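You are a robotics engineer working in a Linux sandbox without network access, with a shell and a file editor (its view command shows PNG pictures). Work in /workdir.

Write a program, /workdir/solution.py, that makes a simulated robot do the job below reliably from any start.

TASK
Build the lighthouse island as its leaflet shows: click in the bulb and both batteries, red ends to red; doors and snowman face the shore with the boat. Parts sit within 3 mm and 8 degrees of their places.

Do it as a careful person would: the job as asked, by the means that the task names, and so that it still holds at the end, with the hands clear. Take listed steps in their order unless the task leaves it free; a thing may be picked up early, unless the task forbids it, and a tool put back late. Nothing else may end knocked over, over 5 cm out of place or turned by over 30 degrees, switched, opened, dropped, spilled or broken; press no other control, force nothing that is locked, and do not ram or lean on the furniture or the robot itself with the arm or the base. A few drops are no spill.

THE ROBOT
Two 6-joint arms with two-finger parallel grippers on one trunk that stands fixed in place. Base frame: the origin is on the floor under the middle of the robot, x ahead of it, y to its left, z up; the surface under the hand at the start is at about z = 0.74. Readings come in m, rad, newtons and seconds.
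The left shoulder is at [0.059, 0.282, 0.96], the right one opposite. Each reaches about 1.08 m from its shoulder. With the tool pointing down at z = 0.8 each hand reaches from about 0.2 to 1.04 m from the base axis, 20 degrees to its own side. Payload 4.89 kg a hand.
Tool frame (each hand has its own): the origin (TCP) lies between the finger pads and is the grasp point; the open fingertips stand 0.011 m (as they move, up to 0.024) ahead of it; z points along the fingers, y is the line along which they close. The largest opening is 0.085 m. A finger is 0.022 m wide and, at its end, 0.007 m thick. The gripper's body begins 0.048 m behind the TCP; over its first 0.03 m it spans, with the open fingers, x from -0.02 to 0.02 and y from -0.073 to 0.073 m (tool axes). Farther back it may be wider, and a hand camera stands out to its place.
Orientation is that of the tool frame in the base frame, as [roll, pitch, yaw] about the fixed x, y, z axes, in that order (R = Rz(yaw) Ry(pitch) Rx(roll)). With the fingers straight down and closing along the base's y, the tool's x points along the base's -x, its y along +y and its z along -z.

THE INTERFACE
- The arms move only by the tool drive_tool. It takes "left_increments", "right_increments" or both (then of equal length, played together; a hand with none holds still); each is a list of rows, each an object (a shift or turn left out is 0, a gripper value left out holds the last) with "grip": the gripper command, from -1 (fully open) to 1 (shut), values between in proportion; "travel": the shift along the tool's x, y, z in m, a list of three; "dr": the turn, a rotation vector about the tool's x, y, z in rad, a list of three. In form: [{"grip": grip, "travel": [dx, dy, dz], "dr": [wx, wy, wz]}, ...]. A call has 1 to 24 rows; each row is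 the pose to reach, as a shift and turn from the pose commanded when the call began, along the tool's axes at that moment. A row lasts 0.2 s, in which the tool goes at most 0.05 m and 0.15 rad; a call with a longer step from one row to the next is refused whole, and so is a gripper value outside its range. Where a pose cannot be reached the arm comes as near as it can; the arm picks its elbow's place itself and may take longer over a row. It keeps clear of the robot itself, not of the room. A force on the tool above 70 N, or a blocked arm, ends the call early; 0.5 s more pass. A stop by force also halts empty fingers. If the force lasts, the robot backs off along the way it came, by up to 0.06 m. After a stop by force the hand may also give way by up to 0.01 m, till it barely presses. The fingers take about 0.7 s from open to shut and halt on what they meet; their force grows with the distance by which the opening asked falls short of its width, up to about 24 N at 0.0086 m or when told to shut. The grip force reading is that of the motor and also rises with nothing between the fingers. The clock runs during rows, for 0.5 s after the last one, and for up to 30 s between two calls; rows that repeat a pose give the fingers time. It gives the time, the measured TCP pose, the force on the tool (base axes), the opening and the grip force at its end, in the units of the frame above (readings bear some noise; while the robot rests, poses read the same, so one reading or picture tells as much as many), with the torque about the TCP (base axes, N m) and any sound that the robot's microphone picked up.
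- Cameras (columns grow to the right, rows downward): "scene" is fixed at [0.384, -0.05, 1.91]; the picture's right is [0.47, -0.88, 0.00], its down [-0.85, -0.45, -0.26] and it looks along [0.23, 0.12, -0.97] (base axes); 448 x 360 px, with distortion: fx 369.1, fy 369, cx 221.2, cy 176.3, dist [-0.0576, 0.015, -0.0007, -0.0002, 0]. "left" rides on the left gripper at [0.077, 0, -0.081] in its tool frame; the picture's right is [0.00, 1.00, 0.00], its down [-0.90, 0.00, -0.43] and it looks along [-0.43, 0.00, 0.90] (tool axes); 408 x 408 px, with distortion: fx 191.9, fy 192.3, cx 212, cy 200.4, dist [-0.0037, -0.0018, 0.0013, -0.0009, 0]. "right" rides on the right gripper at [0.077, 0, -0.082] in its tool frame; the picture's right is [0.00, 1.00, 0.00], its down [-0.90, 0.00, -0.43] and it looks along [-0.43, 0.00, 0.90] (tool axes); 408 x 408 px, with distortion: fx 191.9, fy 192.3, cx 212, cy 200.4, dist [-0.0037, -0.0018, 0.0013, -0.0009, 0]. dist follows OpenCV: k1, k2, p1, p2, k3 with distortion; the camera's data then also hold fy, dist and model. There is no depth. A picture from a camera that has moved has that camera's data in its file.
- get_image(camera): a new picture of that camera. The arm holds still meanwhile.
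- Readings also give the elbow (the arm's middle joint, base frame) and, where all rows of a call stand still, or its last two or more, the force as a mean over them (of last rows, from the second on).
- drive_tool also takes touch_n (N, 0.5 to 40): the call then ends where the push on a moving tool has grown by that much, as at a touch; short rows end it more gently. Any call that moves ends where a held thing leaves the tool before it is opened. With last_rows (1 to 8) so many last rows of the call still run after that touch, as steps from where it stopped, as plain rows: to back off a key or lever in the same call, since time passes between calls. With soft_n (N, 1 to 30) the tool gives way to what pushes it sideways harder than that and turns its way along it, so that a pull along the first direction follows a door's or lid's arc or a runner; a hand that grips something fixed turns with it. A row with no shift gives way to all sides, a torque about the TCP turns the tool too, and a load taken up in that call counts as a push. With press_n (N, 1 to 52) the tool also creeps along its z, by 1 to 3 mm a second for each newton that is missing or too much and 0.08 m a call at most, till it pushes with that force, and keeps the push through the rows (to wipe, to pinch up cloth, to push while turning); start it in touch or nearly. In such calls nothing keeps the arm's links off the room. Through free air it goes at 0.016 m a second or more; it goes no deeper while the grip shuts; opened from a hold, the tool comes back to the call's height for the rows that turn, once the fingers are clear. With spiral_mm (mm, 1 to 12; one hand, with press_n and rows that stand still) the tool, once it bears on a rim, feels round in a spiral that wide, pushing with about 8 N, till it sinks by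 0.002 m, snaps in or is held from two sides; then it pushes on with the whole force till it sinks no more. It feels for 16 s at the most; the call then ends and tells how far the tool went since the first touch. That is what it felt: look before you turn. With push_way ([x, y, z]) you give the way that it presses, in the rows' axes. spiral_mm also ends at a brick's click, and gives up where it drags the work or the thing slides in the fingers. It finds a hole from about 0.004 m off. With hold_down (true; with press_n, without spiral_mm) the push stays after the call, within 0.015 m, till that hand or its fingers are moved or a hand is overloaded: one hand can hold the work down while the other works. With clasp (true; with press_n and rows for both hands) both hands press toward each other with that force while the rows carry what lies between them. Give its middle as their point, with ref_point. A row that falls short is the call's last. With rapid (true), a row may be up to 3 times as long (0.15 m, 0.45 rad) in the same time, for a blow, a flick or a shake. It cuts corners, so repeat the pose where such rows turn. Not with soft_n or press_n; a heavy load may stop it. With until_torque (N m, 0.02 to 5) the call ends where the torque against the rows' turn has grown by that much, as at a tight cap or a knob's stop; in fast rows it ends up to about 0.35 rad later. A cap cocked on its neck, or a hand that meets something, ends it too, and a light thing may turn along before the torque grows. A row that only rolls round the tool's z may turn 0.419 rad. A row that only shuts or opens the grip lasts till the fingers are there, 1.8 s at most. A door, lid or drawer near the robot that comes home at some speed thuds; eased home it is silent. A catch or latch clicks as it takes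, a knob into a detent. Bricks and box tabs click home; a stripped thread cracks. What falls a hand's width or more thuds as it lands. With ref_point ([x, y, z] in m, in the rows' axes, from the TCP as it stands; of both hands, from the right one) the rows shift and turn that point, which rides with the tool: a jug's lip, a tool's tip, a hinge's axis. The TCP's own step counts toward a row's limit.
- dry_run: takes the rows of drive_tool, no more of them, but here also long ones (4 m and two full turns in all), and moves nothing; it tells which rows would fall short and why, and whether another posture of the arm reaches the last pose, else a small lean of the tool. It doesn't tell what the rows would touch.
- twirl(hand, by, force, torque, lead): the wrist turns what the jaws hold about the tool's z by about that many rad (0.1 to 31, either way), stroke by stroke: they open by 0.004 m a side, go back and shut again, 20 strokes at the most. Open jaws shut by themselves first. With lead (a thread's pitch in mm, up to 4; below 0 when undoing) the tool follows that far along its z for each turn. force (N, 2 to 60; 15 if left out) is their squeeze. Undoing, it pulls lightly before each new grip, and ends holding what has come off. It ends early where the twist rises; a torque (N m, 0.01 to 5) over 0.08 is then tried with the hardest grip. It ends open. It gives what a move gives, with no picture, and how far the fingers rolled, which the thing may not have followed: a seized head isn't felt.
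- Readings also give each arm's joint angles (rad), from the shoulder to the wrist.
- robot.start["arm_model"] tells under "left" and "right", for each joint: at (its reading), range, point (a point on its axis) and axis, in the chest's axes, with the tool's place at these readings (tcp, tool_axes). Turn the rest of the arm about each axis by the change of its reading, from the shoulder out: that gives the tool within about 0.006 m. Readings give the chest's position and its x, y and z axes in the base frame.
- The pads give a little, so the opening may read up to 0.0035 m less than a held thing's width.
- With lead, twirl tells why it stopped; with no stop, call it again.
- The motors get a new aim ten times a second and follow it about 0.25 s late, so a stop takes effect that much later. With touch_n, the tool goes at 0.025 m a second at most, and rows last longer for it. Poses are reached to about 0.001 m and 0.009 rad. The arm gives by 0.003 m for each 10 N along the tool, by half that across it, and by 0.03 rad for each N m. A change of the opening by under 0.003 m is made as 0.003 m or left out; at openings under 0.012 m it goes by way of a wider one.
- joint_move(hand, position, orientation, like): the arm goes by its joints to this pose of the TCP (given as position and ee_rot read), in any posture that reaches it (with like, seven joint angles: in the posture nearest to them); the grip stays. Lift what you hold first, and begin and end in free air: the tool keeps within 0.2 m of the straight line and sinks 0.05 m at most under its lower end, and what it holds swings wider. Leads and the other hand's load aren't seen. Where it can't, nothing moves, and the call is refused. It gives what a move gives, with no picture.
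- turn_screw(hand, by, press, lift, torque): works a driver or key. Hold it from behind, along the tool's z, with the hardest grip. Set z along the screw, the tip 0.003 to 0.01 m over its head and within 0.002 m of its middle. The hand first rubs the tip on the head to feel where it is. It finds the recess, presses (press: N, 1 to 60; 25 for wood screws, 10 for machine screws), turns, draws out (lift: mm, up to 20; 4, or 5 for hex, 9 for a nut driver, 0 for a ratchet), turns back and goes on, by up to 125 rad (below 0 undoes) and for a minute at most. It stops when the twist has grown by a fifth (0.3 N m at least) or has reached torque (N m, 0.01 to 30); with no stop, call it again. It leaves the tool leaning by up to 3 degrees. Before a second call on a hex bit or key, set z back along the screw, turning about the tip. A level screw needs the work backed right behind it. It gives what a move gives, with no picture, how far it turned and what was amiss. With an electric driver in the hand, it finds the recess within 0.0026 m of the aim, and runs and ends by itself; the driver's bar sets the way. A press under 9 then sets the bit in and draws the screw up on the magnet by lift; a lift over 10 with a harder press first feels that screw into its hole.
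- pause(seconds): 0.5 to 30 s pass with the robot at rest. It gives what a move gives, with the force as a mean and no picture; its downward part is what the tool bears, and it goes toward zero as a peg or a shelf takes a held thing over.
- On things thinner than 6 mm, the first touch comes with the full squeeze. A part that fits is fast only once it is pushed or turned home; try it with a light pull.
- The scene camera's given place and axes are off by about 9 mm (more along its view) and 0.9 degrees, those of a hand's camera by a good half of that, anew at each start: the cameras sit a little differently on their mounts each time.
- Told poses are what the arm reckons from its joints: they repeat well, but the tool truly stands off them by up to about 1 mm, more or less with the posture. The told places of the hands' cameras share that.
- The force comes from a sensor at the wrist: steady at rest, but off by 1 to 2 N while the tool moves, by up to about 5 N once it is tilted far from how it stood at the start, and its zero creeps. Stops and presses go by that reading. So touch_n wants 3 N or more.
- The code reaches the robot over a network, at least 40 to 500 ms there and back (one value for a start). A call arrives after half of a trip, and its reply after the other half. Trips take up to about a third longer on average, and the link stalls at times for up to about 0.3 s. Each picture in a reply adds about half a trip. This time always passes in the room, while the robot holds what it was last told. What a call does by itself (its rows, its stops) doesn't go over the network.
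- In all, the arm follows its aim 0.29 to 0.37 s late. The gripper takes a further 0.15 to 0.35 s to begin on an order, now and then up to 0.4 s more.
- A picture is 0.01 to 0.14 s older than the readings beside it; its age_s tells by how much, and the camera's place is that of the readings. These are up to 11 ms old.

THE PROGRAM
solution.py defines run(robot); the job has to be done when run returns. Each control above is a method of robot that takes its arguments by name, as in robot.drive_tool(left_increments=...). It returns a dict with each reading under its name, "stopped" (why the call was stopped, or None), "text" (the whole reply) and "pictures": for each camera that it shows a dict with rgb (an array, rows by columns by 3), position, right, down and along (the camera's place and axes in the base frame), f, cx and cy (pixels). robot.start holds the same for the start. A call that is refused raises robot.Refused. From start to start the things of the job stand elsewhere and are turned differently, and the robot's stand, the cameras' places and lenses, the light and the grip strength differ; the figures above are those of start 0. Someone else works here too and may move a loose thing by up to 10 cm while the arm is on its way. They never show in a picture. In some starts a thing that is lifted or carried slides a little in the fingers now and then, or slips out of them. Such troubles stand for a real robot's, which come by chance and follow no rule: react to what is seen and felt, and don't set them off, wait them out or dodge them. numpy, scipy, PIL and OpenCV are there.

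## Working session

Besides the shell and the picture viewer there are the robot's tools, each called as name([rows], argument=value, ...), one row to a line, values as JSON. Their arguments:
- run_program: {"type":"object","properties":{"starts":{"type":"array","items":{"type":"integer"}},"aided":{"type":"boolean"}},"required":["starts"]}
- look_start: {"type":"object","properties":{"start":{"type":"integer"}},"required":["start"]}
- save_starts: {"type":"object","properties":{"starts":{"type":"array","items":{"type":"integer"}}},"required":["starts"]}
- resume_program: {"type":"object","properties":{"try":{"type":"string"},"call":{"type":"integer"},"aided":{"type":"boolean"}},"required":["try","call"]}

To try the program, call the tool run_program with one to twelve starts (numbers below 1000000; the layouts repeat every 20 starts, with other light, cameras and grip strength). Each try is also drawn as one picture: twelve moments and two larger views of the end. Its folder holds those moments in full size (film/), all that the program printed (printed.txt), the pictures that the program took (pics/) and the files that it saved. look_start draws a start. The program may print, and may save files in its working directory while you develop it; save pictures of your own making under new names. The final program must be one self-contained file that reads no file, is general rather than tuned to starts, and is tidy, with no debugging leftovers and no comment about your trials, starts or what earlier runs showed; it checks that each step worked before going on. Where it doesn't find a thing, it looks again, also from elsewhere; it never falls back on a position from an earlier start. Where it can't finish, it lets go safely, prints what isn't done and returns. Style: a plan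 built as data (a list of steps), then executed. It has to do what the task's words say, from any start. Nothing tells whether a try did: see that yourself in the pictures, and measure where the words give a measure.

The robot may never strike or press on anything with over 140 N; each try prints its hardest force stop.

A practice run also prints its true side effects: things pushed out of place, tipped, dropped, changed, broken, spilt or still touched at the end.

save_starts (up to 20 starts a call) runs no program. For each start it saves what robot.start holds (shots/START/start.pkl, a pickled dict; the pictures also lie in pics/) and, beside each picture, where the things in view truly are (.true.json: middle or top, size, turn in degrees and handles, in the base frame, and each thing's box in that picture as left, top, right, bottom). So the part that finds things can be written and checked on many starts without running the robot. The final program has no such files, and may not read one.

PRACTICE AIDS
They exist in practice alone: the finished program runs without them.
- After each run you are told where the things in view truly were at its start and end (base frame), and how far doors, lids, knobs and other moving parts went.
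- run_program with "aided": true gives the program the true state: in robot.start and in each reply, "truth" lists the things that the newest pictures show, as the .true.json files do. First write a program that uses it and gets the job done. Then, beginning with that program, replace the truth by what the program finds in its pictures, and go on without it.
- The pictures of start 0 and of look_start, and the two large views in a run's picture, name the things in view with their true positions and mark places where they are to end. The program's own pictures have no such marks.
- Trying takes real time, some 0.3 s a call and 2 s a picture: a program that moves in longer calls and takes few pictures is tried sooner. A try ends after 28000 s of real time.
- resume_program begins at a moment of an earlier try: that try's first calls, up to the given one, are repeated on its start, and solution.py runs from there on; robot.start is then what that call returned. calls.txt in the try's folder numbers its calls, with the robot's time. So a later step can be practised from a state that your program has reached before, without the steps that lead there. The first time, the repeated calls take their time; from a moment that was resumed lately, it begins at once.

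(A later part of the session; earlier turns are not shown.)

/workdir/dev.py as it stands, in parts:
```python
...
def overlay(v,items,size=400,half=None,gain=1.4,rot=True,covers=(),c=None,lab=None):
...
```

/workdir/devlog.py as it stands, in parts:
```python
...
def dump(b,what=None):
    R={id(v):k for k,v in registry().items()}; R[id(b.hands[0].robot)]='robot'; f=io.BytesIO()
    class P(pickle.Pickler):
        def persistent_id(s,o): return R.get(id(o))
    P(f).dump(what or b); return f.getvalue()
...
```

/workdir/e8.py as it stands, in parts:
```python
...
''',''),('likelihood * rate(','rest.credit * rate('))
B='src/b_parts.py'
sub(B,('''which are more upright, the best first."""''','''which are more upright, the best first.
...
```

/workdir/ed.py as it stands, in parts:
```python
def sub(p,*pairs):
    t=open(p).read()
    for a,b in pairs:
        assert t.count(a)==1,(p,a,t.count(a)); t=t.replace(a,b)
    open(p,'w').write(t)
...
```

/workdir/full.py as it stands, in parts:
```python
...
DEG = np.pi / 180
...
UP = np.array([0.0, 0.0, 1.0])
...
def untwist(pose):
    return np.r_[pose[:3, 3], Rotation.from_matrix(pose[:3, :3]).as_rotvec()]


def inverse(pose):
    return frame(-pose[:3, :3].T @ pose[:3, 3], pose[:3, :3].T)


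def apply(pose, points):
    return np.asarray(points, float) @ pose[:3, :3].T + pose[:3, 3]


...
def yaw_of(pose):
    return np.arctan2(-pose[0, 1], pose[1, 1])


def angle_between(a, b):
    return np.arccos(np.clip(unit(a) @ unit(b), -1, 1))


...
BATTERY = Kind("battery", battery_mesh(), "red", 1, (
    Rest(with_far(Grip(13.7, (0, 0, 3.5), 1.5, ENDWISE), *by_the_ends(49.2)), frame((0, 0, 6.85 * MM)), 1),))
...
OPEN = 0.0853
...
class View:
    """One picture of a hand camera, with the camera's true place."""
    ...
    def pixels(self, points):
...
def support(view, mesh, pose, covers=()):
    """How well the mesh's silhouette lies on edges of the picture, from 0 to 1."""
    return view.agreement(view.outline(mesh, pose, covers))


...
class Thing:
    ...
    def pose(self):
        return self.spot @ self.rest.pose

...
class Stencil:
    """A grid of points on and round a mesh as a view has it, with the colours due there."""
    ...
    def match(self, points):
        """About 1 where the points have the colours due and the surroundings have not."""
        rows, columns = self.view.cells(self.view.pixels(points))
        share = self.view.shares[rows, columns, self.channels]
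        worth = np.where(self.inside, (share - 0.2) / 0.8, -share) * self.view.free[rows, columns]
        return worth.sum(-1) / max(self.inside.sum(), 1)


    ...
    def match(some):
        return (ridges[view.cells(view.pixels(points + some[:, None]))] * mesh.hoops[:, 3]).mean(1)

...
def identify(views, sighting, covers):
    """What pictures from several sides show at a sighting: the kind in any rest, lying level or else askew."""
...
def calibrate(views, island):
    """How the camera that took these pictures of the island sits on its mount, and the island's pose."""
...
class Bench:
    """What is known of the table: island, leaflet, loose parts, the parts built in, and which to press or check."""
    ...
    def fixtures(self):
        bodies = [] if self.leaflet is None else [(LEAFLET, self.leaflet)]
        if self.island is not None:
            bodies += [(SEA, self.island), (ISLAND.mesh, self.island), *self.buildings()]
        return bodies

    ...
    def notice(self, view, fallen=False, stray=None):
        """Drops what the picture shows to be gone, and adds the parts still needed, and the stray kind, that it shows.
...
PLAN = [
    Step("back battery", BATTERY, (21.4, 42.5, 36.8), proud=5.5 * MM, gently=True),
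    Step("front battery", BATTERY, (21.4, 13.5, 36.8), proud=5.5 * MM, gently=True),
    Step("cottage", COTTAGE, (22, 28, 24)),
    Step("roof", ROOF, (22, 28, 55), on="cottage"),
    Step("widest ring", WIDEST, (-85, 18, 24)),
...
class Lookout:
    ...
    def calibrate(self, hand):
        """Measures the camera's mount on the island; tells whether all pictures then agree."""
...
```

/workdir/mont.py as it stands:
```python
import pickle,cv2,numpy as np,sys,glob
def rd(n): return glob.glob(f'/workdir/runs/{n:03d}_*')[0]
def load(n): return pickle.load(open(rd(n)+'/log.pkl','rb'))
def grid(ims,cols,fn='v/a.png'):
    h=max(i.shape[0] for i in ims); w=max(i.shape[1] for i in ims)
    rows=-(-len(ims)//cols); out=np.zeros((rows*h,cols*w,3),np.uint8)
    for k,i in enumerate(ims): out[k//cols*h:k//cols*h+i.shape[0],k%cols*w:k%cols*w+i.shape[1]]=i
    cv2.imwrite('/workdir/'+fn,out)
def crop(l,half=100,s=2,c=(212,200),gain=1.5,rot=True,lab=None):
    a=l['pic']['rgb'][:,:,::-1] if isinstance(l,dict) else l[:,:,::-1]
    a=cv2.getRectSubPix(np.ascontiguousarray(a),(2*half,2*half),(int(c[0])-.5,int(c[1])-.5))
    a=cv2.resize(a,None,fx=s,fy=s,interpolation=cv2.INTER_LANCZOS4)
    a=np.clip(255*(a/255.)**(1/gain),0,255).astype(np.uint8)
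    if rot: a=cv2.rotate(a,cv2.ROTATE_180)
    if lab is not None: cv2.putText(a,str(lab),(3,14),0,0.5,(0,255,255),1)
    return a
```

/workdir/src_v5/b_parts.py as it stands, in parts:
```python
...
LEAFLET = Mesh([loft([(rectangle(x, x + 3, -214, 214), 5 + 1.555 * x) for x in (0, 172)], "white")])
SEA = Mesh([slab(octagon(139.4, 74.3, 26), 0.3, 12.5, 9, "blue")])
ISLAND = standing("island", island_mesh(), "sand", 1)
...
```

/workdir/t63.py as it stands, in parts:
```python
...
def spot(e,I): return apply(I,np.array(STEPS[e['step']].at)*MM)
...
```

run_program(starts=[112,113,114,115,116,117,118,119,121,127,132,140])

```text
start 112: the program ran to its end; ended at 758 s after 369 calls; force stops 0; side effects: none; picture: runs/032_start112/film.png
truly, at the start (base frame, m): island base middle [0.68, 0.023, 0.761], turned -82.0 degrees; widest tower ring middle [0.504, 0.079, 0.756], turned 132.0 degrees; wide tower ring middle [0.783, 0.327, 0.756], turned 33.0 degrees; medium tower ring middle [0.929, 0.388, 0.756], turned 101.0 degrees; narrow tower ring middle [0.626, 0.216, 0.756], turned -70.0 degrees; narrowest tower ring middle [0.901, 0.285, 0.756], turned -108.0 degrees; lighthouse gallery middle [0.519, 0.191, 0.75], turned 15.0 degrees; lantern pane middle [0.724, 0.219, 0.758], turned -162.0 degrees; lantern dome middle [0.84, 0.159, 0.757], turned -148.0 degrees; keeper cottage middle [0.46, -0.286, 0.759], turned 93.0 degrees; cottage roof middle [0.709, -0.21, 0.762], turned -128.0 degrees; palm trunk middle [0.499, -0.18, 0.776], turned 60.0 degrees; palm crown middle [0.632, -0.402, 0.754], turned 159.0 degrees; palm trunk middle [0.561, -0.309, 0.776], turned 32.0 degrees; palm crown middle [0.847, -0.334, 0.754], turned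 108.0 degrees; little rowboat middle [0.792, -0.178, 0.753], turned 89.0 degrees
truly, at the end (base frame, m): island base middle [0.68, 0.023, 0.761], turned -82.0 degrees; widest tower ring middle [0.687, 0.11, 0.78], turned -82.0 degrees; wide tower ring middle [0.687, 0.11, 0.806], turned 11.0 degrees; medium tower ring middle [0.687, 0.11, 0.832], turned 79.0 degrees; narrow tower ring middle [0.687, 0.109, 0.858], turned -77.0 degrees; narrowest tower ring middle [0.687, 0.11, 0.884], turned -130.0 degrees; lighthouse gallery middle [0.686, 0.11, 0.904], turned 23.0 degrees; lantern pane middle [0.686, 0.11, 0.924], turned 176.0 degrees; lantern dome middle [0.687, 0.11, 0.952], turned -155.0 degrees; keeper cottage middle [0.71, 0.005, 0.783], turned -82.0 degrees; cottage roof middle [0.71, 0.004, 0.817], turned -82.0 degrees; palm trunk middle [0.729, -0.077, 0.8], turned 83.0 degrees; palm crown middle [0.655, -0.081, 0.842], turned 175.0 degrees; palm trunk middle [0.656, -0.081, 0.801], turned 55.0 degrees; palm crown middle [0.729, -0.076, 0.842], turned 123.0 degrees; little rowboat middle [0.634, 0.016, 0.777], turned -82.0 degrees
The lighthouse island is built.

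start 113: the program ran to its end; ended at 465 s after 202 calls; force stops 0; side effects: none; picture: runs/032_start113/film.png
truly, at the start (base frame, m): island base middle [0.683, 0.009, 0.761], turned -92.0 degrees; widest tower ring middle [0.602, 0.316, 0.756], turned -96.0 degrees; wide tower ring middle [0.703, 0.215, 0.756], turned -132.0 degrees; medium tower ring middle [0.873, 0.389, 0.756], turned 124.0 degrees; narrow tower ring middle [0.468, 0.16, 0.756], turned -132.0 degrees; narrowest tower ring middle [0.88, 0.205, 0.756], turned 52.0 degrees; lighthouse gallery middle [0.523, 0.404, 0.75], turned 123.0 degrees; lantern pane middle [0.493, 0.251, 0.758], turned -47.0 degrees; lantern dome middle [0.871, 0.283, 0.757], turned 26.0 degrees; keeper cottage middle [0.527, -0.051, 0.759], turned -9.0 degrees; cottage roof middle [0.76, -0.275, 0.762], turned 18.0 degrees; palm trunk middle [0.514, -0.155, 0.776], turned -153.0 degrees; palm crown middle [0.659, -0.336, 0.754], turned 77.0 degrees; palm trunk middle [0.91, -0.405, 0.776], turned -129.0 degrees; palm crown middle [0.431, -0.281, 0.754], turned 74.0 degrees; little rowboat middle [0.602, -0.225, 0.753], turned -95.0 degrees
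truly, at the end (base frame, m): island base middle [0.683, 0.009, 0.761], turned -92.0 degrees; widest tower ring middle [0.602, 0.316, 0.756], turned -96.0 degrees; wide tower ring middle [0.703, 0.215, 0.756], turned -132.0 degrees; medium tower ring middle [0.873, 0.389, 0.756], turned 124.0 degrees; narrow tower ring middle [0.468, 0.16, 0.756], turned -132.0 degrees; narrowest tower ring middle [0.88, 0.205, 0.756], turned 52.0 degrees; lighthouse gallery middle [0.523, 0.404, 0.75], turned 123.0 degrees; lantern pane middle [0.493, 0.251, 0.758], turned -47.0 degrees; lantern dome middle [0.871, 0.283, 0.757], turned 26.0 degrees; keeper cottage middle [0.527, -0.051, 0.759], turned -9.0 degrees; cottage roof middle [0.76, -0.275, 0.762], turned 18.0 degrees; palm trunk middle [0.514, -0.155, 0.776], turned -153.0 degrees; palm crown middle [0.659, -0.336, 0.754], turned 77.0 degrees; palm trunk middle [0.91, -0.405, 0.776], turned -129.0 degrees; palm crown middle [0.431, -0.281, 0.754], turned 74.0 degrees; little rowboat middle [0.602, -0.225, 0.753], turned -95.0 degrees
front battery: the battery slipped out of the fingers
no battery is to be seen
Not done: front battery, cottage, roof, widest ring, wide ring, medium ring, narrow ring, narrowest ring, gallery, bulb, pane, dome, back palm trunk, front palm trunk, back palm crown, front palm crown, snowman, boat

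start 114: the program ran to its end; ended at 774 s after 402 calls; force stops 0; side effects: none; picture: runs/032_start114/film.png
truly, at the start (base frame, m): island base middle [0.655, -0.121, 0.761], turned -8.0 degrees; widest tower ring middle [0.714, 0.122, 0.756], turned -126.0 degrees; wide tower ring middle [0.608, 0.026, 0.756], turned -154.0 degrees; medium tower ring middle [0.683, 0.269, 0.756], turned -140.0 degrees; narrow tower ring middle [0.588, 0.185, 0.756], turned 22.0 degrees; narrowest tower ring middle [0.948, 0.169, 0.756], turned 70.0 degrees; lighthouse gallery middle [0.805, 0.163, 0.75], turned 3.0 degrees; lantern pane middle [0.873, 0.132, 0.758], turned 93.0 degrees; lantern dome middle [0.868, 0.303, 0.757], turned 108.0 degrees; keeper cottage middle [0.513, -0.322, 0.759], turned 125.0 degrees; cottage roof middle [0.792, -0.315, 0.762], turned -93.0 degrees; palm trunk middle [0.674, -0.346, 0.776], turned 21.0 degrees; palm crown middle [0.878, -0.285, 0.754], turned 10.0 degrees; palm trunk middle [0.922, -0.392, 0.776], turned -21.0 degrees; palm crown middle [0.918, -0.46, 0.754], turned -35.0 degrees; little rowboat middle [1.056, -0.378, 0.753], turned 42.0 degrees
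truly, at the end (base frame, m): island base middle [0.655, -0.121, 0.761], turned -8.0 degrees; widest tower ring middle [0.573, -0.09, 0.78], turned -8.0 degrees; wide tower ring middle [0.573, -0.09, 0.806], turned -162.0 degrees; medium tower ring middle [0.573, -0.09, 0.832], turned -179.0 degrees; narrow tower ring middle [0.572, -0.09, 0.858], turned -2.0 degrees; narrowest tower ring middle [0.572, -0.09, 0.884], turned 46.0 degrees; lighthouse gallery middle [0.572, -0.089, 0.904], turned -20.0 degrees; lantern pane middle [0.572, -0.09, 0.924], turned 70.0 degrees; lantern dome middle [0.573, -0.09, 0.952], turned 69.0 degrees; keeper cottage middle [0.681, -0.096, 0.783], turned -8.0 degrees; cottage roof middle [0.681, -0.096, 0.817], turned -8.0 degrees; palm trunk middle [0.765, -0.1, 0.8], turned 43.0 degrees; palm crown middle [0.766, -0.099, 0.842], turned 43.0 degrees; palm trunk middle [0.748, -0.172, 0.801], turned 1.0 degrees; palm crown middle [0.75, -0.173, 0.843], turned -9.0 degrees; little rowboat middle [0.65, -0.166, 0.777], turned -8.0 degrees
The lighthouse island is built.

start 115: the program ran to its end; ended at 647 s after 354 calls; force stops 0; side effects: none; picture: runs/032_start115/film.png
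truly, at the start (base frame, m): island base middle [0.603, -0.027, 0.761], turned -4.0 degrees; widest tower ring middle [0.441, 0.28, 0.756], turned -6.0 degrees; wide tower ring middle [0.735, 0.192, 0.756], turned -109.0 degrees; medium tower ring middle [0.644, 0.288, 0.756], turned 44.0 degrees; narrow tower ring middle [0.726, 0.33, 0.756], turned -120.0 degrees; narrowest tower ring middle [0.832, 0.38, 0.756], turned 172.0 degrees; lighthouse gallery middle [0.585, 0.196, 0.75], turned -26.0 degrees; lantern pane middle [0.82, 0.208, 0.758], turned 92.0 degrees; lantern dome middle [0.696, 0.11, 0.757], turned -2.0 degrees; keeper cottage middle [0.583, -0.325, 0.759], turned -178.0 degrees; cottage roof middle [0.796, -0.238, 0.762], turned 4.0 degrees; palm trunk middle [0.545, -0.149, 0.776], turned 163.0 degrees; palm crown middle [0.77, -0.423, 0.754], turned -95.0 degrees; palm trunk middle [0.788, -0.112, 0.776], turned 162.0 degrees; palm crown middle [0.7, -0.193, 0.754], turned 103.0 degrees; little rowboat middle [0.718, -0.331, 0.753], turned -9.0 degrees
truly, at the end (base frame, m): island base middle [0.603, -0.027, 0.761], turned -4.0 degrees; widest tower ring middle [0.519, -0.003, 0.78], turned -3.0 degrees; wide tower ring middle [0.52, -0.003, 0.806], turned -128.0 degrees; medium tower ring middle [0.52, -0.004, 0.832], turned 11.0 degrees; narrow tower ring middle [0.52, -0.003, 0.858], turned -154.0 degrees; lighthouse gallery middle [0.52, -0.003, 0.904], turned -45.0 degrees; lantern pane middle [0.519, -0.003, 0.924], turned 73.0 degrees; lantern dome middle [0.519, -0.003, 0.952], turned -20.0 degrees; keeper cottage middle [0.627, 0.0, 0.783], turned -4.0 degrees; cottage roof middle [0.627, 0.0, 0.817], turned -4.0 degrees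; palm trunk middle [0.711, 0.003, 0.8], turned 174.0 degrees; palm crown middle [0.701, -0.072, 0.843], turned -54.0 degrees; palm trunk middle [0.7, -0.071, 0.801], turned 174.0 degrees; palm crown middle [0.71, 0.004, 0.842], turned 100.0 degrees; little rowboat middle [0.601, -0.072, 0.777], turned -4.0 degrees; sand snowman middle [0.52, -0.067, 0.79], turned -4.0 degrees
The lighthouse island is built.

start 116: the program ran to its end; ended at 840 s after 381 calls; force stops 0; side effects: none; picture: runs/032_start116/film.png
truly, at the start (base frame, m): island base middle [0.608, -0.03, 0.761], turned -16.0 degrees; widest tower ring middle [0.592, 0.192, 0.756], turned -165.0 degrees; wide tower ring middle [0.763, 0.211, 0.756], turned 66.0 degrees; medium tower ring middle [0.811, 0.302, 0.756], turned -150.0 degrees; narrow tower ring middle [0.5, 0.189, 0.756], turned -120.0 degrees; narrowest tower ring middle [0.621, 0.388, 0.756], turned 34.0 degrees; lighthouse gallery middle [0.997, 0.27, 0.75], turned -148.0 degrees; lantern pane middle [0.536, 0.119, 0.758], turned -3.0 degrees; lantern dome middle [0.69, 0.205, 0.757], turned 82.0 degrees; keeper cottage middle [0.61, -0.215, 0.759], turned 121.0 degrees; cottage roof middle [0.829, -0.337, 0.762], turned -71.0 degrees; palm trunk middle [0.646, -0.317, 0.776], turned -176.0 degrees; palm crown middle [0.719, -0.316, 0.754], turned -93.0 degrees; palm trunk middle [0.465, -0.335, 0.776], turned -159.0 degrees; palm crown middle [0.578, -0.347, 0.754], turned 163.0 degrees; little rowboat middle [0.729, -0.22, 0.753], turned -100.0 degrees
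truly, at the end (base frame, m): island base middle [0.608, -0.03, 0.761], turned -16.0 degrees; widest tower ring middle [0.531, 0.011, 0.78], turned -17.0 degrees; wide tower ring middle [0.531, 0.011, 0.806], turned 81.0 degrees; medium tower ring middle [0.532, 0.011, 0.832], turned 180.0 degrees; narrow tower ring middle [0.532, 0.011, 0.858], turned -136.0 degrees; narrowest tower ring middle [0.532, 0.011, 0.884], turned 4.0 degrees; lighthouse gallery middle [0.532, 0.011, 0.904], turned -179.0 degrees; lantern pane middle [0.531, 0.011, 0.924], turned -19.0 degrees; lantern dome middle [0.531, 0.011, 0.952], turned 67.0 degrees; keeper cottage middle [0.637, -0.009, 0.783], turned -16.0 degrees; cottage roof middle [0.637, -0.009, 0.817], turned -16.0 degrees; palm trunk middle [0.72, -0.024, 0.8], turned -146.0 degrees; palm crown middle [0.72, -0.025, 0.842], turned -68.0 degrees; palm trunk middle [0.694, -0.093, 0.801], turned -130.0 degrees; palm crown middle [0.693, -0.093, 0.843], turned -170.0 degrees; little rowboat middle [0.596, -0.074, 0.777], turned -16.0 degrees
narrowest ring: the narrowest ring is not as it was seen
The lighthouse island is built.

start 117: the program ran to its end; ended at 779 s after 405 calls; force stops 0; side effects: none; picture: runs/032_start117/film.png
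truly, at the start (base frame, m): island base middle [0.675, 0.01, 0.761], turned -90.0 degrees; widest tower ring middle [0.591, 0.264, 0.756], turned -144.0 degrees; wide tower ring middle [0.704, 0.197, 0.756], turned -83.0 degrees; medium tower ring middle [0.625, 0.374, 0.756], turned -57.0 degrees; narrow tower ring middle [0.549, 0.05, 0.756], turned 21.0 degrees; narrowest tower ring middle [0.931, 0.289, 0.756], turned 167.0 degrees; lighthouse gallery middle [0.749, 0.336, 0.75], turned 166.0 degrees; lantern pane middle [0.407, 0.403, 0.758], turned -68.0 degrees; lantern dome middle [0.829, 0.301, 0.757], turned 162.0 degrees; keeper cottage middle [0.659, -0.225, 0.759], turned -44.0 degrees; cottage roof middle [0.819, -0.193, 0.762], turned 115.0 degrees; palm trunk middle [0.535, -0.202, 0.776], turned 83.0 degrees; palm crown middle [0.802, -0.369, 0.754], turned -160.0 degrees; palm trunk middle [0.87, -0.438, 0.776], turned -42.0 degrees; palm crown middle [0.675, -0.432, 0.754], turned 38.0 degrees; little rowboat middle [0.821, -0.072, 0.753], turned 55.0 degrees
truly, at the end (base frame, m): island base middle [0.675, 0.01, 0.761], turned -90.0 degrees; widest tower ring middle [0.694, 0.095, 0.78], turned -90.0 degrees; wide tower ring middle [0.693, 0.095, 0.806], turned -98.0 degrees; medium tower ring middle [0.694, 0.095, 0.832], turned -72.0 degrees; narrow tower ring middle [0.694, 0.095, 0.858], turned 36.0 degrees; narrowest tower ring middle [0.694, 0.094, 0.884], turned 153.0 degrees; lighthouse gallery middle [0.694, 0.094, 0.904], turned 151.0 degrees; lantern pane middle [0.693, 0.094, 0.924], turned -98.0 degrees; lantern dome middle [0.694, 0.095, 0.952], turned 141.0 degrees; keeper cottage middle [0.703, -0.012, 0.783], turned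 -90.0 degrees; cottage roof middle [0.702, -0.013, 0.817], turned 90.0 degrees; palm trunk middle [0.711, -0.096, 0.8], turned 99.0 degrees; palm crown middle [0.71, -0.097, 0.842], turned -142.0 degrees; palm trunk middle [0.637, -0.09, 0.8], turned -11.0 degrees; palm crown middle [0.637, -0.089, 0.842], turned 63.0 degrees; little rowboat middle [0.629, 0.009, 0.777], turned -90.0 degrees
roof: the roof is not as it was seen
The lighthouse island is built.

start 118: the program ran to its end; ended at 764 s after 386 calls; force stops 0; side effects: none; picture: runs/032_start118/film.png
truly, at the start (base frame, m): island base middle [0.682, 0.035, 0.761], turned -93.0 degrees; widest tower ring middle [0.815, 0.282, 0.756], turned 79.0 degrees; wide tower ring middle [0.664, 0.233, 0.756], turned 116.0 degrees; medium tower ring middle [0.726, 0.357, 0.756], turned -173.0 degrees; narrow tower ring middle [0.82, 0.182, 0.756], turned 61.0 degrees; narrowest tower ring middle [0.469, 0.219, 0.756], turned -2.0 degrees; lighthouse gallery middle [1.007, 0.308, 0.75], turned 146.0 degrees; lantern pane middle [0.529, 0.179, 0.758], turned 81.0 degrees; lantern dome middle [0.644, 0.32, 0.757], turned 96.0 degrees; keeper cottage middle [0.645, -0.193, 0.759], turned -89.0 degrees; cottage roof middle [0.441, 0.002, 0.762], turned -29.0 degrees; palm trunk middle [0.878, -0.23, 0.776], turned 151.0 degrees; palm crown middle [0.963, -0.292, 0.754], turned -100.0 degrees; palm trunk middle [0.668, -0.293, 0.776], turned -89.0 degrees; palm crown middle [0.835, -0.413, 0.754], turned -82.0 degrees; little rowboat middle [0.781, -0.21, 0.753], turned -50.0 degrees
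truly, at the end (base frame, m): island base middle [0.683, 0.035, 0.761], turned -93.0 degrees; widest tower ring middle [0.705, 0.119, 0.78], turned -92.0 degrees; wide tower ring middle [0.705, 0.118, 0.806], turned 114.0 degrees; medium tower ring middle [0.705, 0.119, 0.832], turned 169.0 degrees; narrow tower ring middle [0.705, 0.119, 0.858], turned 58.0 degrees; narrowest tower ring middle [0.705, 0.119, 0.884], turned -5.0 degrees; lighthouse gallery middle [0.704, 0.119, 0.904], turned 143.0 degrees; lantern pane middle [0.705, 0.118, 0.924], turned 77.0 degrees; lantern dome middle [0.705, 0.118, 0.952], turned 77.0 degrees; keeper cottage middle [0.709, 0.012, 0.783], turned -93.0 degrees; cottage roof middle [0.709, 0.012, 0.817], turned -93.0 degrees; palm trunk middle [0.64, -0.063, 0.8], turned 162.0 degrees; palm crown middle [0.713, -0.075, 0.842], turned -93.0 degrees; palm trunk middle [0.714, -0.073, 0.8], turned -78.0 degrees; palm crown middle [0.641, -0.064, 0.842], turned -42.0 degrees; little rowboat middle [0.636, 0.036, 0.777], turned -93.0 degrees
The lighthouse island is built.

start 119: the program ran to its end; ended at 814 s after 380 calls; force stops 0; side effects: none; picture: runs/032_start119/film.png
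truly, at the start (base frame, m): island base middle [0.536, 0.027, 0.761], turned 22.0 degrees; widest tower ring middle [0.622, 0.28, 0.756], turned -110.0 degrees; wide tower ring middle [0.744, 0.433, 0.756], turned 124.0 degrees; medium tower ring middle [0.437, 0.333, 0.756], turned -176.0 degrees; narrow tower ring middle [0.906, 0.398, 0.756], turned -87.0 degrees; narrowest tower ring middle [0.645, 0.2, 0.756], turned 51.0 degrees; lighthouse gallery middle [0.636, 0.382, 0.75], turned -138.0 degrees; lantern pane middle [0.506, 0.231, 0.758], turned 78.0 degrees; lantern dome middle [0.798, 0.213, 0.757], turned 34.0 degrees; keeper cottage middle [0.447, -0.254, 0.759], turned 100.0 degrees; cottage roof middle [0.761, -0.215, 0.762], turned -121.0 degrees; palm trunk middle [0.522, -0.174, 0.776], turned 65.0 degrees; palm crown middle [0.795, -0.364, 0.754], turned -76.0 degrees; palm trunk middle [0.601, -0.357, 0.776], turned 114.0 degrees; palm crown middle [0.521, -0.445, 0.754], turned -172.0 degrees; little rowboat middle [0.624, -0.129, 0.753], turned 176.0 degrees
truly, at the end (base frame, m): island base middle [0.536, 0.027, 0.761], turned 22.0 degrees; widest tower ring middle [0.45, 0.012, 0.78], turned 21.0 degrees; wide tower ring middle [0.45, 0.012, 0.806], turned 86.0 degrees; medium tower ring middle [0.451, 0.011, 0.832], turned 146.0 degrees; narrow tower ring middle [0.451, 0.011, 0.858], turned -128.0 degrees; narrowest tower ring middle [0.451, 0.011, 0.884], turned 28.0 degrees; lighthouse gallery middle [0.451, 0.012, 0.904], turned 168.0 degrees; lantern pane middle [0.451, 0.011, 0.924], turned 54.0 degrees; lantern dome middle [0.45, 0.011, 0.952], turned 11.0 degrees; keeper cottage middle [0.547, 0.061, 0.783], turned 22.0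 degrees; cottage roof middle [0.547, 0.06, 0.817], turned -158.0 degrees; palm trunk middle [0.621, 0.1, 0.8], turned 87.0 degrees; palm crown middle [0.622, 0.099, 0.842], turned -30.0 degrees; palm trunk middle [0.643, 0.029, 0.801], turned 150.0 degrees; palm crown middle [0.642, 0.028, 0.843], turned -133.0 degrees; little rowboat middle [0.555, -0.016, 0.777], turned 22.0 degrees
gallery: the gallery slipped out of the fingers
The lighthouse island is built.

start 121: the program ran to its end; ended at 673 s after 366 calls; force stops 0; side effects: none; picture: runs/032_start121/film.png
truly, at the start (base frame, m): island base middle [0.522, 0.067, 0.761], turned 0.0 degrees; widest tower ring middle [0.558, 0.236, 0.756], turned 66.0 degrees; wide tower ring middle [0.738, 0.128, 0.756], turned -121.0 degrees; medium tower ring middle [0.876, 0.251, 0.756], turned 36.0 degrees; narrow tower ring middle [0.698, 0.235, 0.756], turned 157.0 degrees; narrowest tower ring middle [0.788, 0.337, 0.756], turned -3.0 degrees; lighthouse gallery middle [0.532, 0.325, 0.75], turned 7.0 degrees; lantern pane middle [0.614, 0.334, 0.758], turned 180.0 degrees; lantern dome middle [0.777, 0.267, 0.757], turned -85.0 degrees; keeper cottage middle [0.524, -0.387, 0.759], turned 170.0 degrees; cottage roof middle [0.854, -0.376, 0.762], turned 97.0 degrees; palm trunk middle [0.626, -0.165, 0.776], turned 110.0 degrees; palm crown middle [0.457, -0.22, 0.754], turned 125.0 degrees; palm trunk middle [0.492, -0.12, 0.776], turned 96.0 degrees; palm crown middle [0.583, -0.233, 0.754], turned 92.0 degrees; little rowboat middle [0.766, -0.266, 0.753], turned -6.0 degrees
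truly, at the end (base frame, m): island base middle [0.522, 0.067, 0.761], turned 0.0 degrees; widest tower ring middle [0.437, 0.084, 0.78], turned 2.0 degrees; wide tower ring middle [0.437, 0.084, 0.806], turned -135.0 degrees; medium tower ring middle [0.437, 0.084, 0.832], turned 21.0 degrees; narrow tower ring middle [0.437, 0.084, 0.858], turned 142.0 degrees; lighthouse gallery middle [0.437, 0.085, 0.904], turned -23.0 degrees; lantern pane middle [0.437, 0.085, 0.924], turned 150.0 degrees; lantern dome middle [0.437, 0.084, 0.952], turned -116.0 degrees; keeper cottage middle [0.543, 0.095, 0.783], turned 0.0 degrees; cottage roof middle [0.543, 0.094, 0.817], turned -180.0 degrees; palm trunk middle [0.622, 0.029, 0.801], turned 125.0 degrees; palm crown middle [0.627, 0.103, 0.842], turned 154.0 degrees; palm trunk middle [0.628, 0.103, 0.8], turned 126.0 degrees; palm crown middle [0.622, 0.03, 0.843], turned 103.0 degrees; little rowboat middle [0.523, 0.021, 0.777], turned 0.0 degrees; sand snowman middle [0.442, 0.02, 0.79], turned -1.0 degrees
The lighthouse island is built.

start 127: the program ran to its end; ended at 838 s after 400 calls; force stops 0; side effects: none; picture: runs/032_start127/film.png
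truly, at the start (base frame, m): island base middle [0.47, 0.004, 0.761], turned 16.0 degrees; widest tower ring middle [0.572, 0.173, 0.756], turned 68.0 degrees; wide tower ring middle [0.398, 0.188, 0.756], turned -155.0 degrees; medium tower ring middle [0.834, 0.239, 0.756], turned -120.0 degrees; narrow tower ring middle [0.425, 0.318, 0.756], turned 140.0 degrees; narrowest tower ring middle [0.715, 0.201, 0.756], turned 25.0 degrees; lighthouse gallery middle [0.74, 0.336, 0.75], turned -121.0 degrees; lantern pane middle [0.606, 0.343, 0.758], turned -27.0 degrees; lantern dome middle [0.667, 0.036, 0.757], turned -20.0 degrees; keeper cottage middle [0.829, -0.42, 0.759], turned -177.0 degrees; cottage roof middle [0.626, -0.278, 0.762], turned -156.0 degrees; palm trunk middle [0.443, -0.298, 0.776], turned -154.0 degrees; palm crown middle [0.718, -0.403, 0.754], turned 157.0 degrees; palm trunk middle [0.617, -0.395, 0.776], turned -125.0 degrees; palm crown middle [0.449, -0.456, 0.754], turned 22.0 degrees; little rowboat middle [0.699, 0.121, 0.753], turned 88.0 degrees
truly, at the end (base frame, m): island base middle [0.47, 0.004, 0.761], turned 16.0 degrees; widest tower ring middle [0.383, -0.002, 0.78], turned 16.0 degrees; wide tower ring middle [0.383, -0.002, 0.806], turned -169.0 degrees; medium tower ring middle [0.383, -0.002, 0.832], turned -133.0 degrees; narrow tower ring middle [0.383, -0.002, 0.858], turned 96.0 degrees; narrowest tower ring middle [0.383, -0.002, 0.884], turned 11.0 degrees; lighthouse gallery middle [0.383, -0.002, 0.904], turned -165.0 degrees; lantern pane middle [0.383, -0.003, 0.924], turned -71.0 degrees; lantern dome middle [0.383, -0.003, 0.952], turned -44.0 degrees; keeper cottage middle [0.483, 0.036, 0.783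], turned 16.0 degrees; cottage roof middle [0.483, 0.036, 0.817], turned -164.0 degrees; palm trunk middle [0.562, 0.067, 0.8], turned -123.0 degrees; palm crown middle [0.576, -0.005, 0.843], turned 170.0 degrees; palm trunk middle [0.577, -0.006, 0.801], turned -79.0 degrees; palm crown middle [0.562, 0.068, 0.842], turned 67.0 degrees; little rowboat middle [0.484, -0.04, 0.777], turned 15.0 degrees
snowman: the snowman slipped out of the fingers
The lighthouse island is built.

start 132: the program ran to its end; ended at 747 s after 387 calls; force stops 0; side effects: none; picture: runs/032_start132/film.png
truly, at the start (base frame, m): island base middle [0.68, 0.023, 0.761], turned -82.0 degrees; widest tower ring middle [0.504, 0.079, 0.756], turned 132.0 degrees; wide tower ring middle [0.783, 0.327, 0.756], turned 33.0 degrees; medium tower ring middle [0.929, 0.388, 0.756], turned 101.0 degrees; narrow tower ring middle [0.626, 0.216, 0.756], turned -70.0 degrees; narrowest tower ring middle [0.901, 0.285, 0.756], turned -108.0 degrees; lighthouse gallery middle [0.519, 0.191, 0.75], turned 15.0 degrees; lantern pane middle [0.724, 0.219, 0.758], turned -162.0 degrees; lantern dome middle [0.84, 0.159, 0.757], turned -148.0 degrees; keeper cottage middle [0.46, -0.286, 0.759], turned 93.0 degrees; cottage roof middle [0.709, -0.21, 0.762], turned -128.0 degrees; palm trunk middle [0.499, -0.18, 0.776], turned 60.0 degrees; palm crown middle [0.632, -0.402, 0.754], turned 159.0 degrees; palm trunk middle [0.561, -0.309, 0.776], turned 32.0 degrees; palm crown middle [0.847, -0.334, 0.754], turned 108.0 degrees; little rowboat middle [0.792, -0.178, 0.753], turned 89.0 degrees
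truly, at the end (base frame, m): island base middle [0.68, 0.023, 0.761], turned -82.0 degrees; widest tower ring middle [0.687, 0.109, 0.78], turned -82.0 degrees; wide tower ring middle [0.687, 0.11, 0.806], turned 25.0 degrees; medium tower ring middle [0.687, 0.109, 0.832], turned 78.0 degrees; narrow tower ring middle [0.687, 0.11, 0.858], turned -78.0 degrees; narrowest tower ring middle [0.687, 0.11, 0.884], turned -101.0 degrees; lighthouse gallery middle [0.687, 0.11, 0.904], turned 7.0 degrees; lantern pane middle [0.686, 0.11, 0.924], turned -169.0 degrees; lantern dome middle [0.687, 0.11, 0.952], turned -156.0 degrees; keeper cottage middle [0.71, 0.004, 0.783], turned -82.0 degrees; cottage roof middle [0.71, 0.004, 0.817], turned -82.0 degrees; palm trunk middle [0.73, -0.078, 0.8], turned 106.0 degrees; palm crown middle [0.655, -0.081, 0.842], turned 175.0 degrees; palm trunk middle [0.656, -0.081, 0.8], turned 55.0 degrees; palm crown middle [0.729, -0.076, 0.842], turned 124.0 degrees; little rowboat middle [0.634, 0.015, 0.777], turned -82.0 degrees
widest ring: the widest ring is not as it was seen
The lighthouse island is built.

start 140: the program ran to its end; ended at 907 s after 413 calls; force stops 0; side effects: none; picture: runs/032_start140/film.png
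truly, at the start (base frame, m): island base middle [0.647, 0.071, 0.761], turned 45.0 degrees; widest tower ring middle [0.582, 0.404, 0.756], turned 0.0 degrees; wide tower ring middle [0.955, 0.421, 0.756], turned -16.0 degrees; medium tower ring middle [0.667, 0.463, 0.756], turned -157.0 degrees; narrow tower ring middle [0.507, 0.321, 0.756], turned -52.0 degrees; narrowest tower ring middle [0.85, 0.214, 0.756], turned 121.0 degrees; lighthouse gallery middle [0.763, 0.364, 0.75], turned 132.0 degrees; lantern pane middle [0.928, 0.318, 0.758], turned -45.0 degrees; lantern dome middle [0.843, 0.402, 0.757], turned 102.0 degrees; keeper cottage middle [0.64, -0.185, 0.759], turned 161.0 degrees; cottage roof middle [0.745, -0.168, 0.762], turned -97.0 degrees; palm trunk middle [0.919, -0.242, 0.776], turned 135.0 degrees; palm crown middle [0.659, -0.3, 0.754], turned -154.0 degrees; palm trunk middle [0.784, -0.371, 0.776], turned 171.0 degrees; palm crown middle [0.717, -0.404, 0.754], turned 94.0 degrees; little rowboat middle [0.867, -0.117, 0.753], turned 84.0 degrees
truly, at the end (base frame, m): island base middle [0.647, 0.071, 0.761], turned 45.0 degrees; widest tower ring middle [0.574, 0.024, 0.78], turned 43.0 degrees; wide tower ring middle [0.574, 0.024, 0.806], turned -47.0 degrees; medium tower ring middle [0.575, 0.023, 0.832], turned 157.0 degrees; narrow tower ring middle [0.575, 0.023, 0.858], turned -83.0 degrees; narrowest tower ring middle [0.574, 0.024, 0.884], turned 144.0 degrees; lighthouse gallery middle [0.574, 0.024, 0.904], turned 101.0 degrees; lantern dome middle [0.574, 0.024, 0.952], turned 72.0 degrees; keeper cottage middle [0.643, 0.107, 0.783], turned 44.0 degrees; cottage roof middle [0.644, 0.107, 0.817], turned -136.0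 degrees; palm trunk middle [0.697, 0.172, 0.8], turned 164.0 degrees; palm crown middle [0.697, 0.17, 0.842], turned -109.0 degrees; palm trunk middle [0.745, 0.115, 0.801], turned -161.0 degrees; palm crown middle [0.744, 0.115, 0.842], turned 148.0 degrees; little rowboat middle [0.681, 0.04, 0.777], turned 44.0 degrees; sand snowman middle [0.623, -0.018, 0.79], turned 44.0 degrees
roof: the roof slipped out of the fingers
narrowest ring: the narrowest ring slipped out of the fingers
The lighthouse island is built.
```

View /workdir/runs/032_start113/film.png

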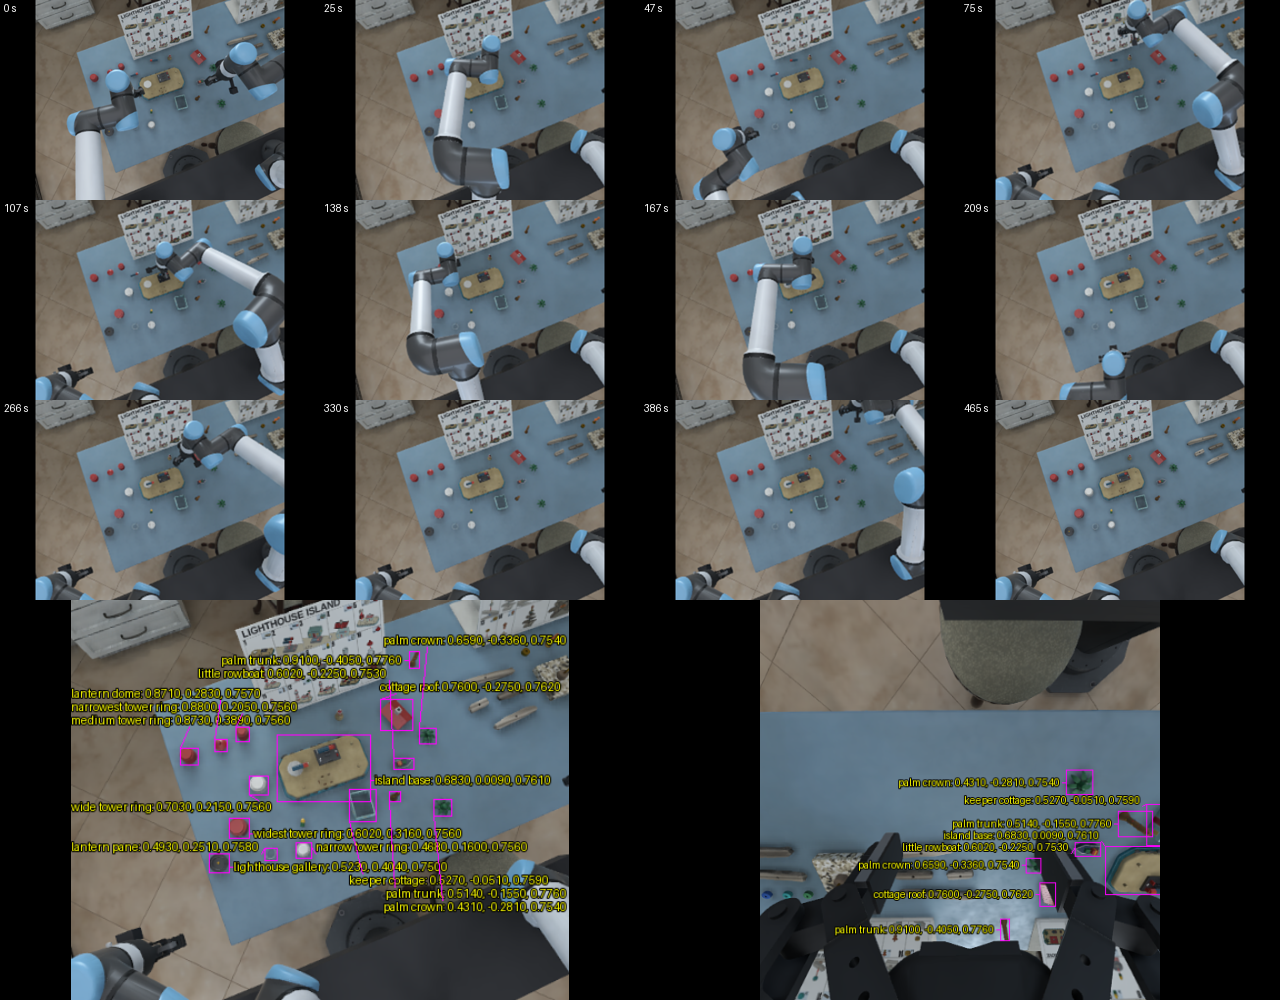

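```bash
cd /workdir; sed -n 68,95p runs/032_start113/calls.txt | tr '\n' ';'; ls runs/032_start113/pics | grep png | tr '\n' ' '; ls runs/032_start113/film; cat runs/032_start113/pics/$(ls runs/032_start113/pics | grep json | tail -1)
```

```text
68 126.1 s drive_tool;69 128.3 s drive_tool;70 128.5 s get_image;71 133.3 s drive_tool;72 137.7 s drive_tool;73 138.7 s drive_tool;74 138.9 s get_image;75 141.2 s drive_tool;76 142.9 s drive_tool;77 143.1 s get_image;78 146.6 s drive_tool;79 148.1 s drive_tool;80 151.6 s drive_tool;81 151.8 s get_image;82 155.6 s drive_tool;83 155.8 s get_image;84 158.0 s drive_tool;85 158.2 s get_image;86 162.7 s drive_tool;87 162.9 s get_image;88 166.8 s drive_tool;89 167.1 s get_image;90 170.2 s drive_tool;91 170.4 s get_image;92 172.7 s drive_tool;93 172.8 s get_image;94 177.3 s drive_tool;95 177.5 s get_image;000_left.png 000_right.png 000_scene.png 004_left.png 006_left.png 009_left.png 011_left.png 014_left.png 016_left.png 019_left.png 021_left.png 024_left.png 026_left.png 029_left.png 031_left.png 034_left.png 038_right.png 040_right.png 043_right.png 045_right.png 048_right.png 050_right.png 053_right.png 055_right.png 058_right.png 060_right.png 063_right.png 066_right.png 070_right.png 074_right.png 088_right.png 093_left.png 096_left.png 101_left.png 104_left.png 106_left.png 108_left.png 111_left.png 113_left.png 115_left.png 118_left.png 120_left.png 122_left.png 125_left.png 127_left.png 130_left.png 132_left.png 135_left.png 137_left.png 139_left.png 142_left.png 144_left.png 147_left.png 149_left.png 151_left.png 155_left.png 161_right.png 164_left.png 167_left.png 170_right.png 174_left.png 176_left.png 180_right.png 183_left.png 185_left.png 189_right.png 192_left.png 195_left.png 198_right.png 200_right.png 203_right.png 205_right.png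 207_right.png 209_right.png 211_right.png 214_right.png 216_right.png 218_right.png 221_right.png 223_right.png 225_right.png 227_right.png 230_right.png 232_right.png 234_right.png 236_right.png 238_right.png 241_right.png 00_0s.png
01_25s.png
02_47s.png
03_75s.png
04_107s.png
05_138s.png
06_167s.png
07_209s.png
08_266s.png
09_330s.png
10_386s.png
11_465s.png
{"position": [0.6749, -0.0931, 0.9248], "right": [-0.9658, 0.259, 0.0049], "down": [0.2004, 0.7351, 0.6477], "along": [0.1642, 0.6266, -0.7619], "f": 191.9, "cx": 212.0, "cy": 200.4, "fy": 192.3, "dist": [-0.0037, -0.0018, 0.0013, -0.0009, 0], "model": "radial", "age_s": 0.116}
```

```bash
cd /workdir && cat > t84.py <<'E'
# crops from a run without log: t84.py dir x,y,z half names...
import sys,json
from dev import *
def fileview(d,name,mount=np.eye(4),opening=OPEN):
    f=glob.glob(f'/workdir/runs/{d}/pics/{int(name):03d}_*.png')[0]; p=json.load(open(f[:-3]+'json')); p['rgb']=cv2.imread(f)[:,:,::-1]
    return View(p,mount,opening)
if __name__=='__main__':
    p=np.array([*map(float,sys.argv[2].split(','))]); out=[]
    for n in sys.argv[4:]:
        v=fileview(sys.argv[1],n); out.append(overlay(v,[],330,half=int(sys.argv[3]),c=np.clip(np.round(v.pixels(p)),30,378).astype(int),lab=n))
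    grid(out,min(4,len(out)))
E
python t84.py 032_start113 0.70,0.08,0.77 55 101 104 106 108 111 113 115 118
```

```text
(no output)
```

View /workdir/v/a.png

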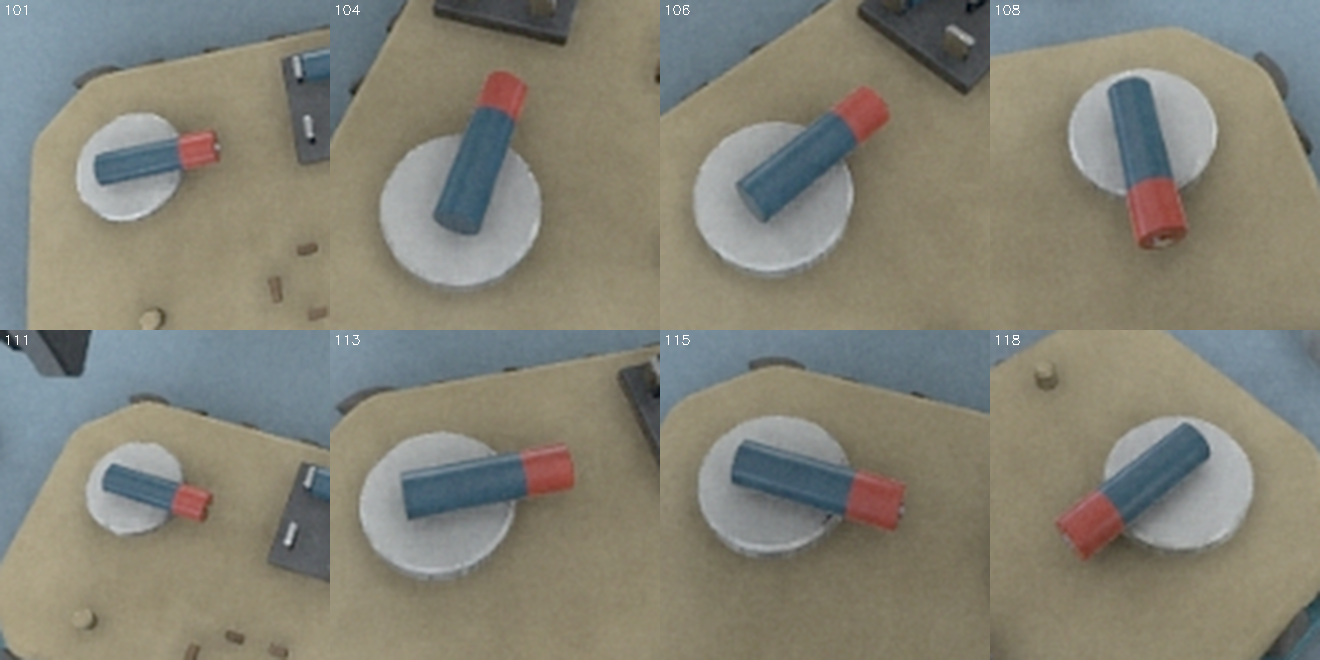

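```bash
cd /workdir && cat > t85.py <<'E'
from t84 import *
import full
d='032_start113'
tint=fileview(d,'004').tint
def fv(n,m=np.eye(4)):
    v=fileview(d,n,m); v.tint=tint; return v
mount,island=calibrate([fv(n) for n in (11,14,16,19)],P(683,9,-92)); print(untwist(mount)*1e3,island[:3,3],yaw_of(island)/DEG)
b=Bench(); b.island=island; b.built[PLAN[0]]=PLAN[0].seat
pickle.dump((mount,island),open('m113.pkl','wb'))
for first,ns in ((101,(104,106,108)),(111,(113,115,118))):
    b.loose=[]; b.hints=[]; b.notice(fv(first,mount),True)
    S=[t for t in b.loose+b.hints if t.kind is BATTERY]; print([(t.spot[:3,3],round(t.score,2)) for t in S])
    V=[fv(n,mount) for n in ns]; t=identify(V,S[0],b.fixtures())
    for f in identify.found: print('  ',apply(inverse(island),apply(f.pose,(0,0,0)))*1e3,f.pose[:3,0],angle_between(f.spot[:3,2],UP)/DEG,f.score)
    for f in identify.found[-1:]: print([(round(support(v,BATTERY.mesh,f.pose,b.fixtures()),2),round(float(Stencil(v,BATTERY,f.pose).match(Stencil(v,BATTERY,f.pose).points)),2)) for v in V])
grid([overlay(v,[f.body],330,half=50,covers=b.fixtures()) for f in identify.found for v in V],3)
E
python t85.py
```

```text
[-3.06   2.791 -6.108  6.818 -3.716  2.285] [0.682 0.009 0.74 ] -92.26891491986888
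[(array([0.703, 0.081, 0.764]), np.float64(0.61)), (array([0.703, 0.081, 0.764]), np.float64(0.61))]
   [-72.52   17.966  30.85 ] [-0.068 -0.998  0.   ] 0.0 0.0
   [-72.624  18.069  30.85 ] [1. 0. 0.] 0.0 0.0
[(0.0, 0.0), (0.0, 0.0), (0.0, 0.0)]
[(array([0.702, 0.081, 0.764]), np.float64(0.61)), (array([0.702, 0.081, 0.764]), np.float64(0.61))]
   [-72.677  17.508  30.85 ] [-0.058 -0.998  0.   ] 0.0 0.0
   [-72.781  17.61   30.85 ] [1. 0. 0.] 0.0 0.0
[(0.0, 0.0), (0.0, 0.0), (0.0, 0.0)]
```

View /workdir/v/a.png

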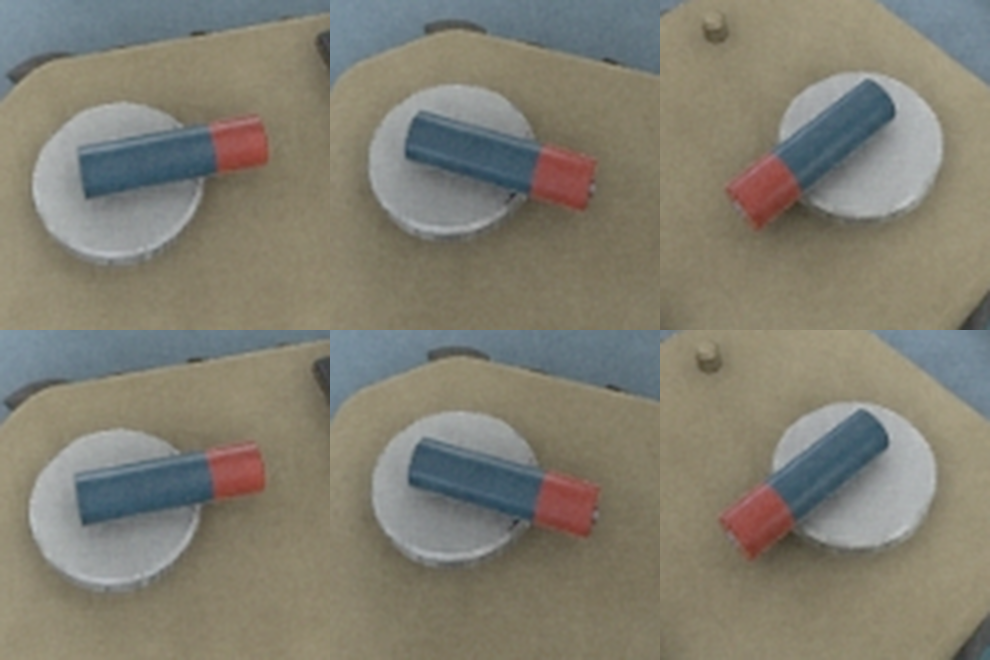

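```bash
cd /workdir && python - <<'E'
from ed import *
sub('src/b_parts.py',('0.3, 12.5, 9, "blue")])','0.3, 12.5, 9, "water")])'))
E
./build.sh; python t85.py
```

```text
[-3.06   2.791 -6.108  6.818 -3.716  2.285] [0.682 0.009 0.74 ] -92.26891491986888
[(array([0.703, 0.081, 0.764]), np.float64(0.61)), (array([0.703, 0.081, 0.764]), np.float64(0.61))]
   [-66.747  16.433  30.85 ] [-0.026 -1.     0.   ] 0.0 0.4616051882803107
   [-70.664  15.614  37.851] [-0.048 -0.999 -0.01 ] 1.2882828920980745 0.6559155239148008
[(np.float64(0.8), 0.66), (np.float64(0.87), 0.58), (np.float64(0.78), 0.56)]
[(array([0.702, 0.081, 0.764]), np.float64(0.61)), (array([0.702, 0.081, 0.764]), np.float64(0.61))]
   [-70.748  19.372  30.85 ] [-0.072 -0.997  0.   ] 0.0 0.5375655608602907
   [-70.61   15.598  37.904] [-0.035 -0.999 -0.024] 6.272488213536569 0.6378548936459632
[(np.float64(0.83), 0.6), (np.float64(0.85), 0.56), (np.float64(0.66), 0.54)]
```

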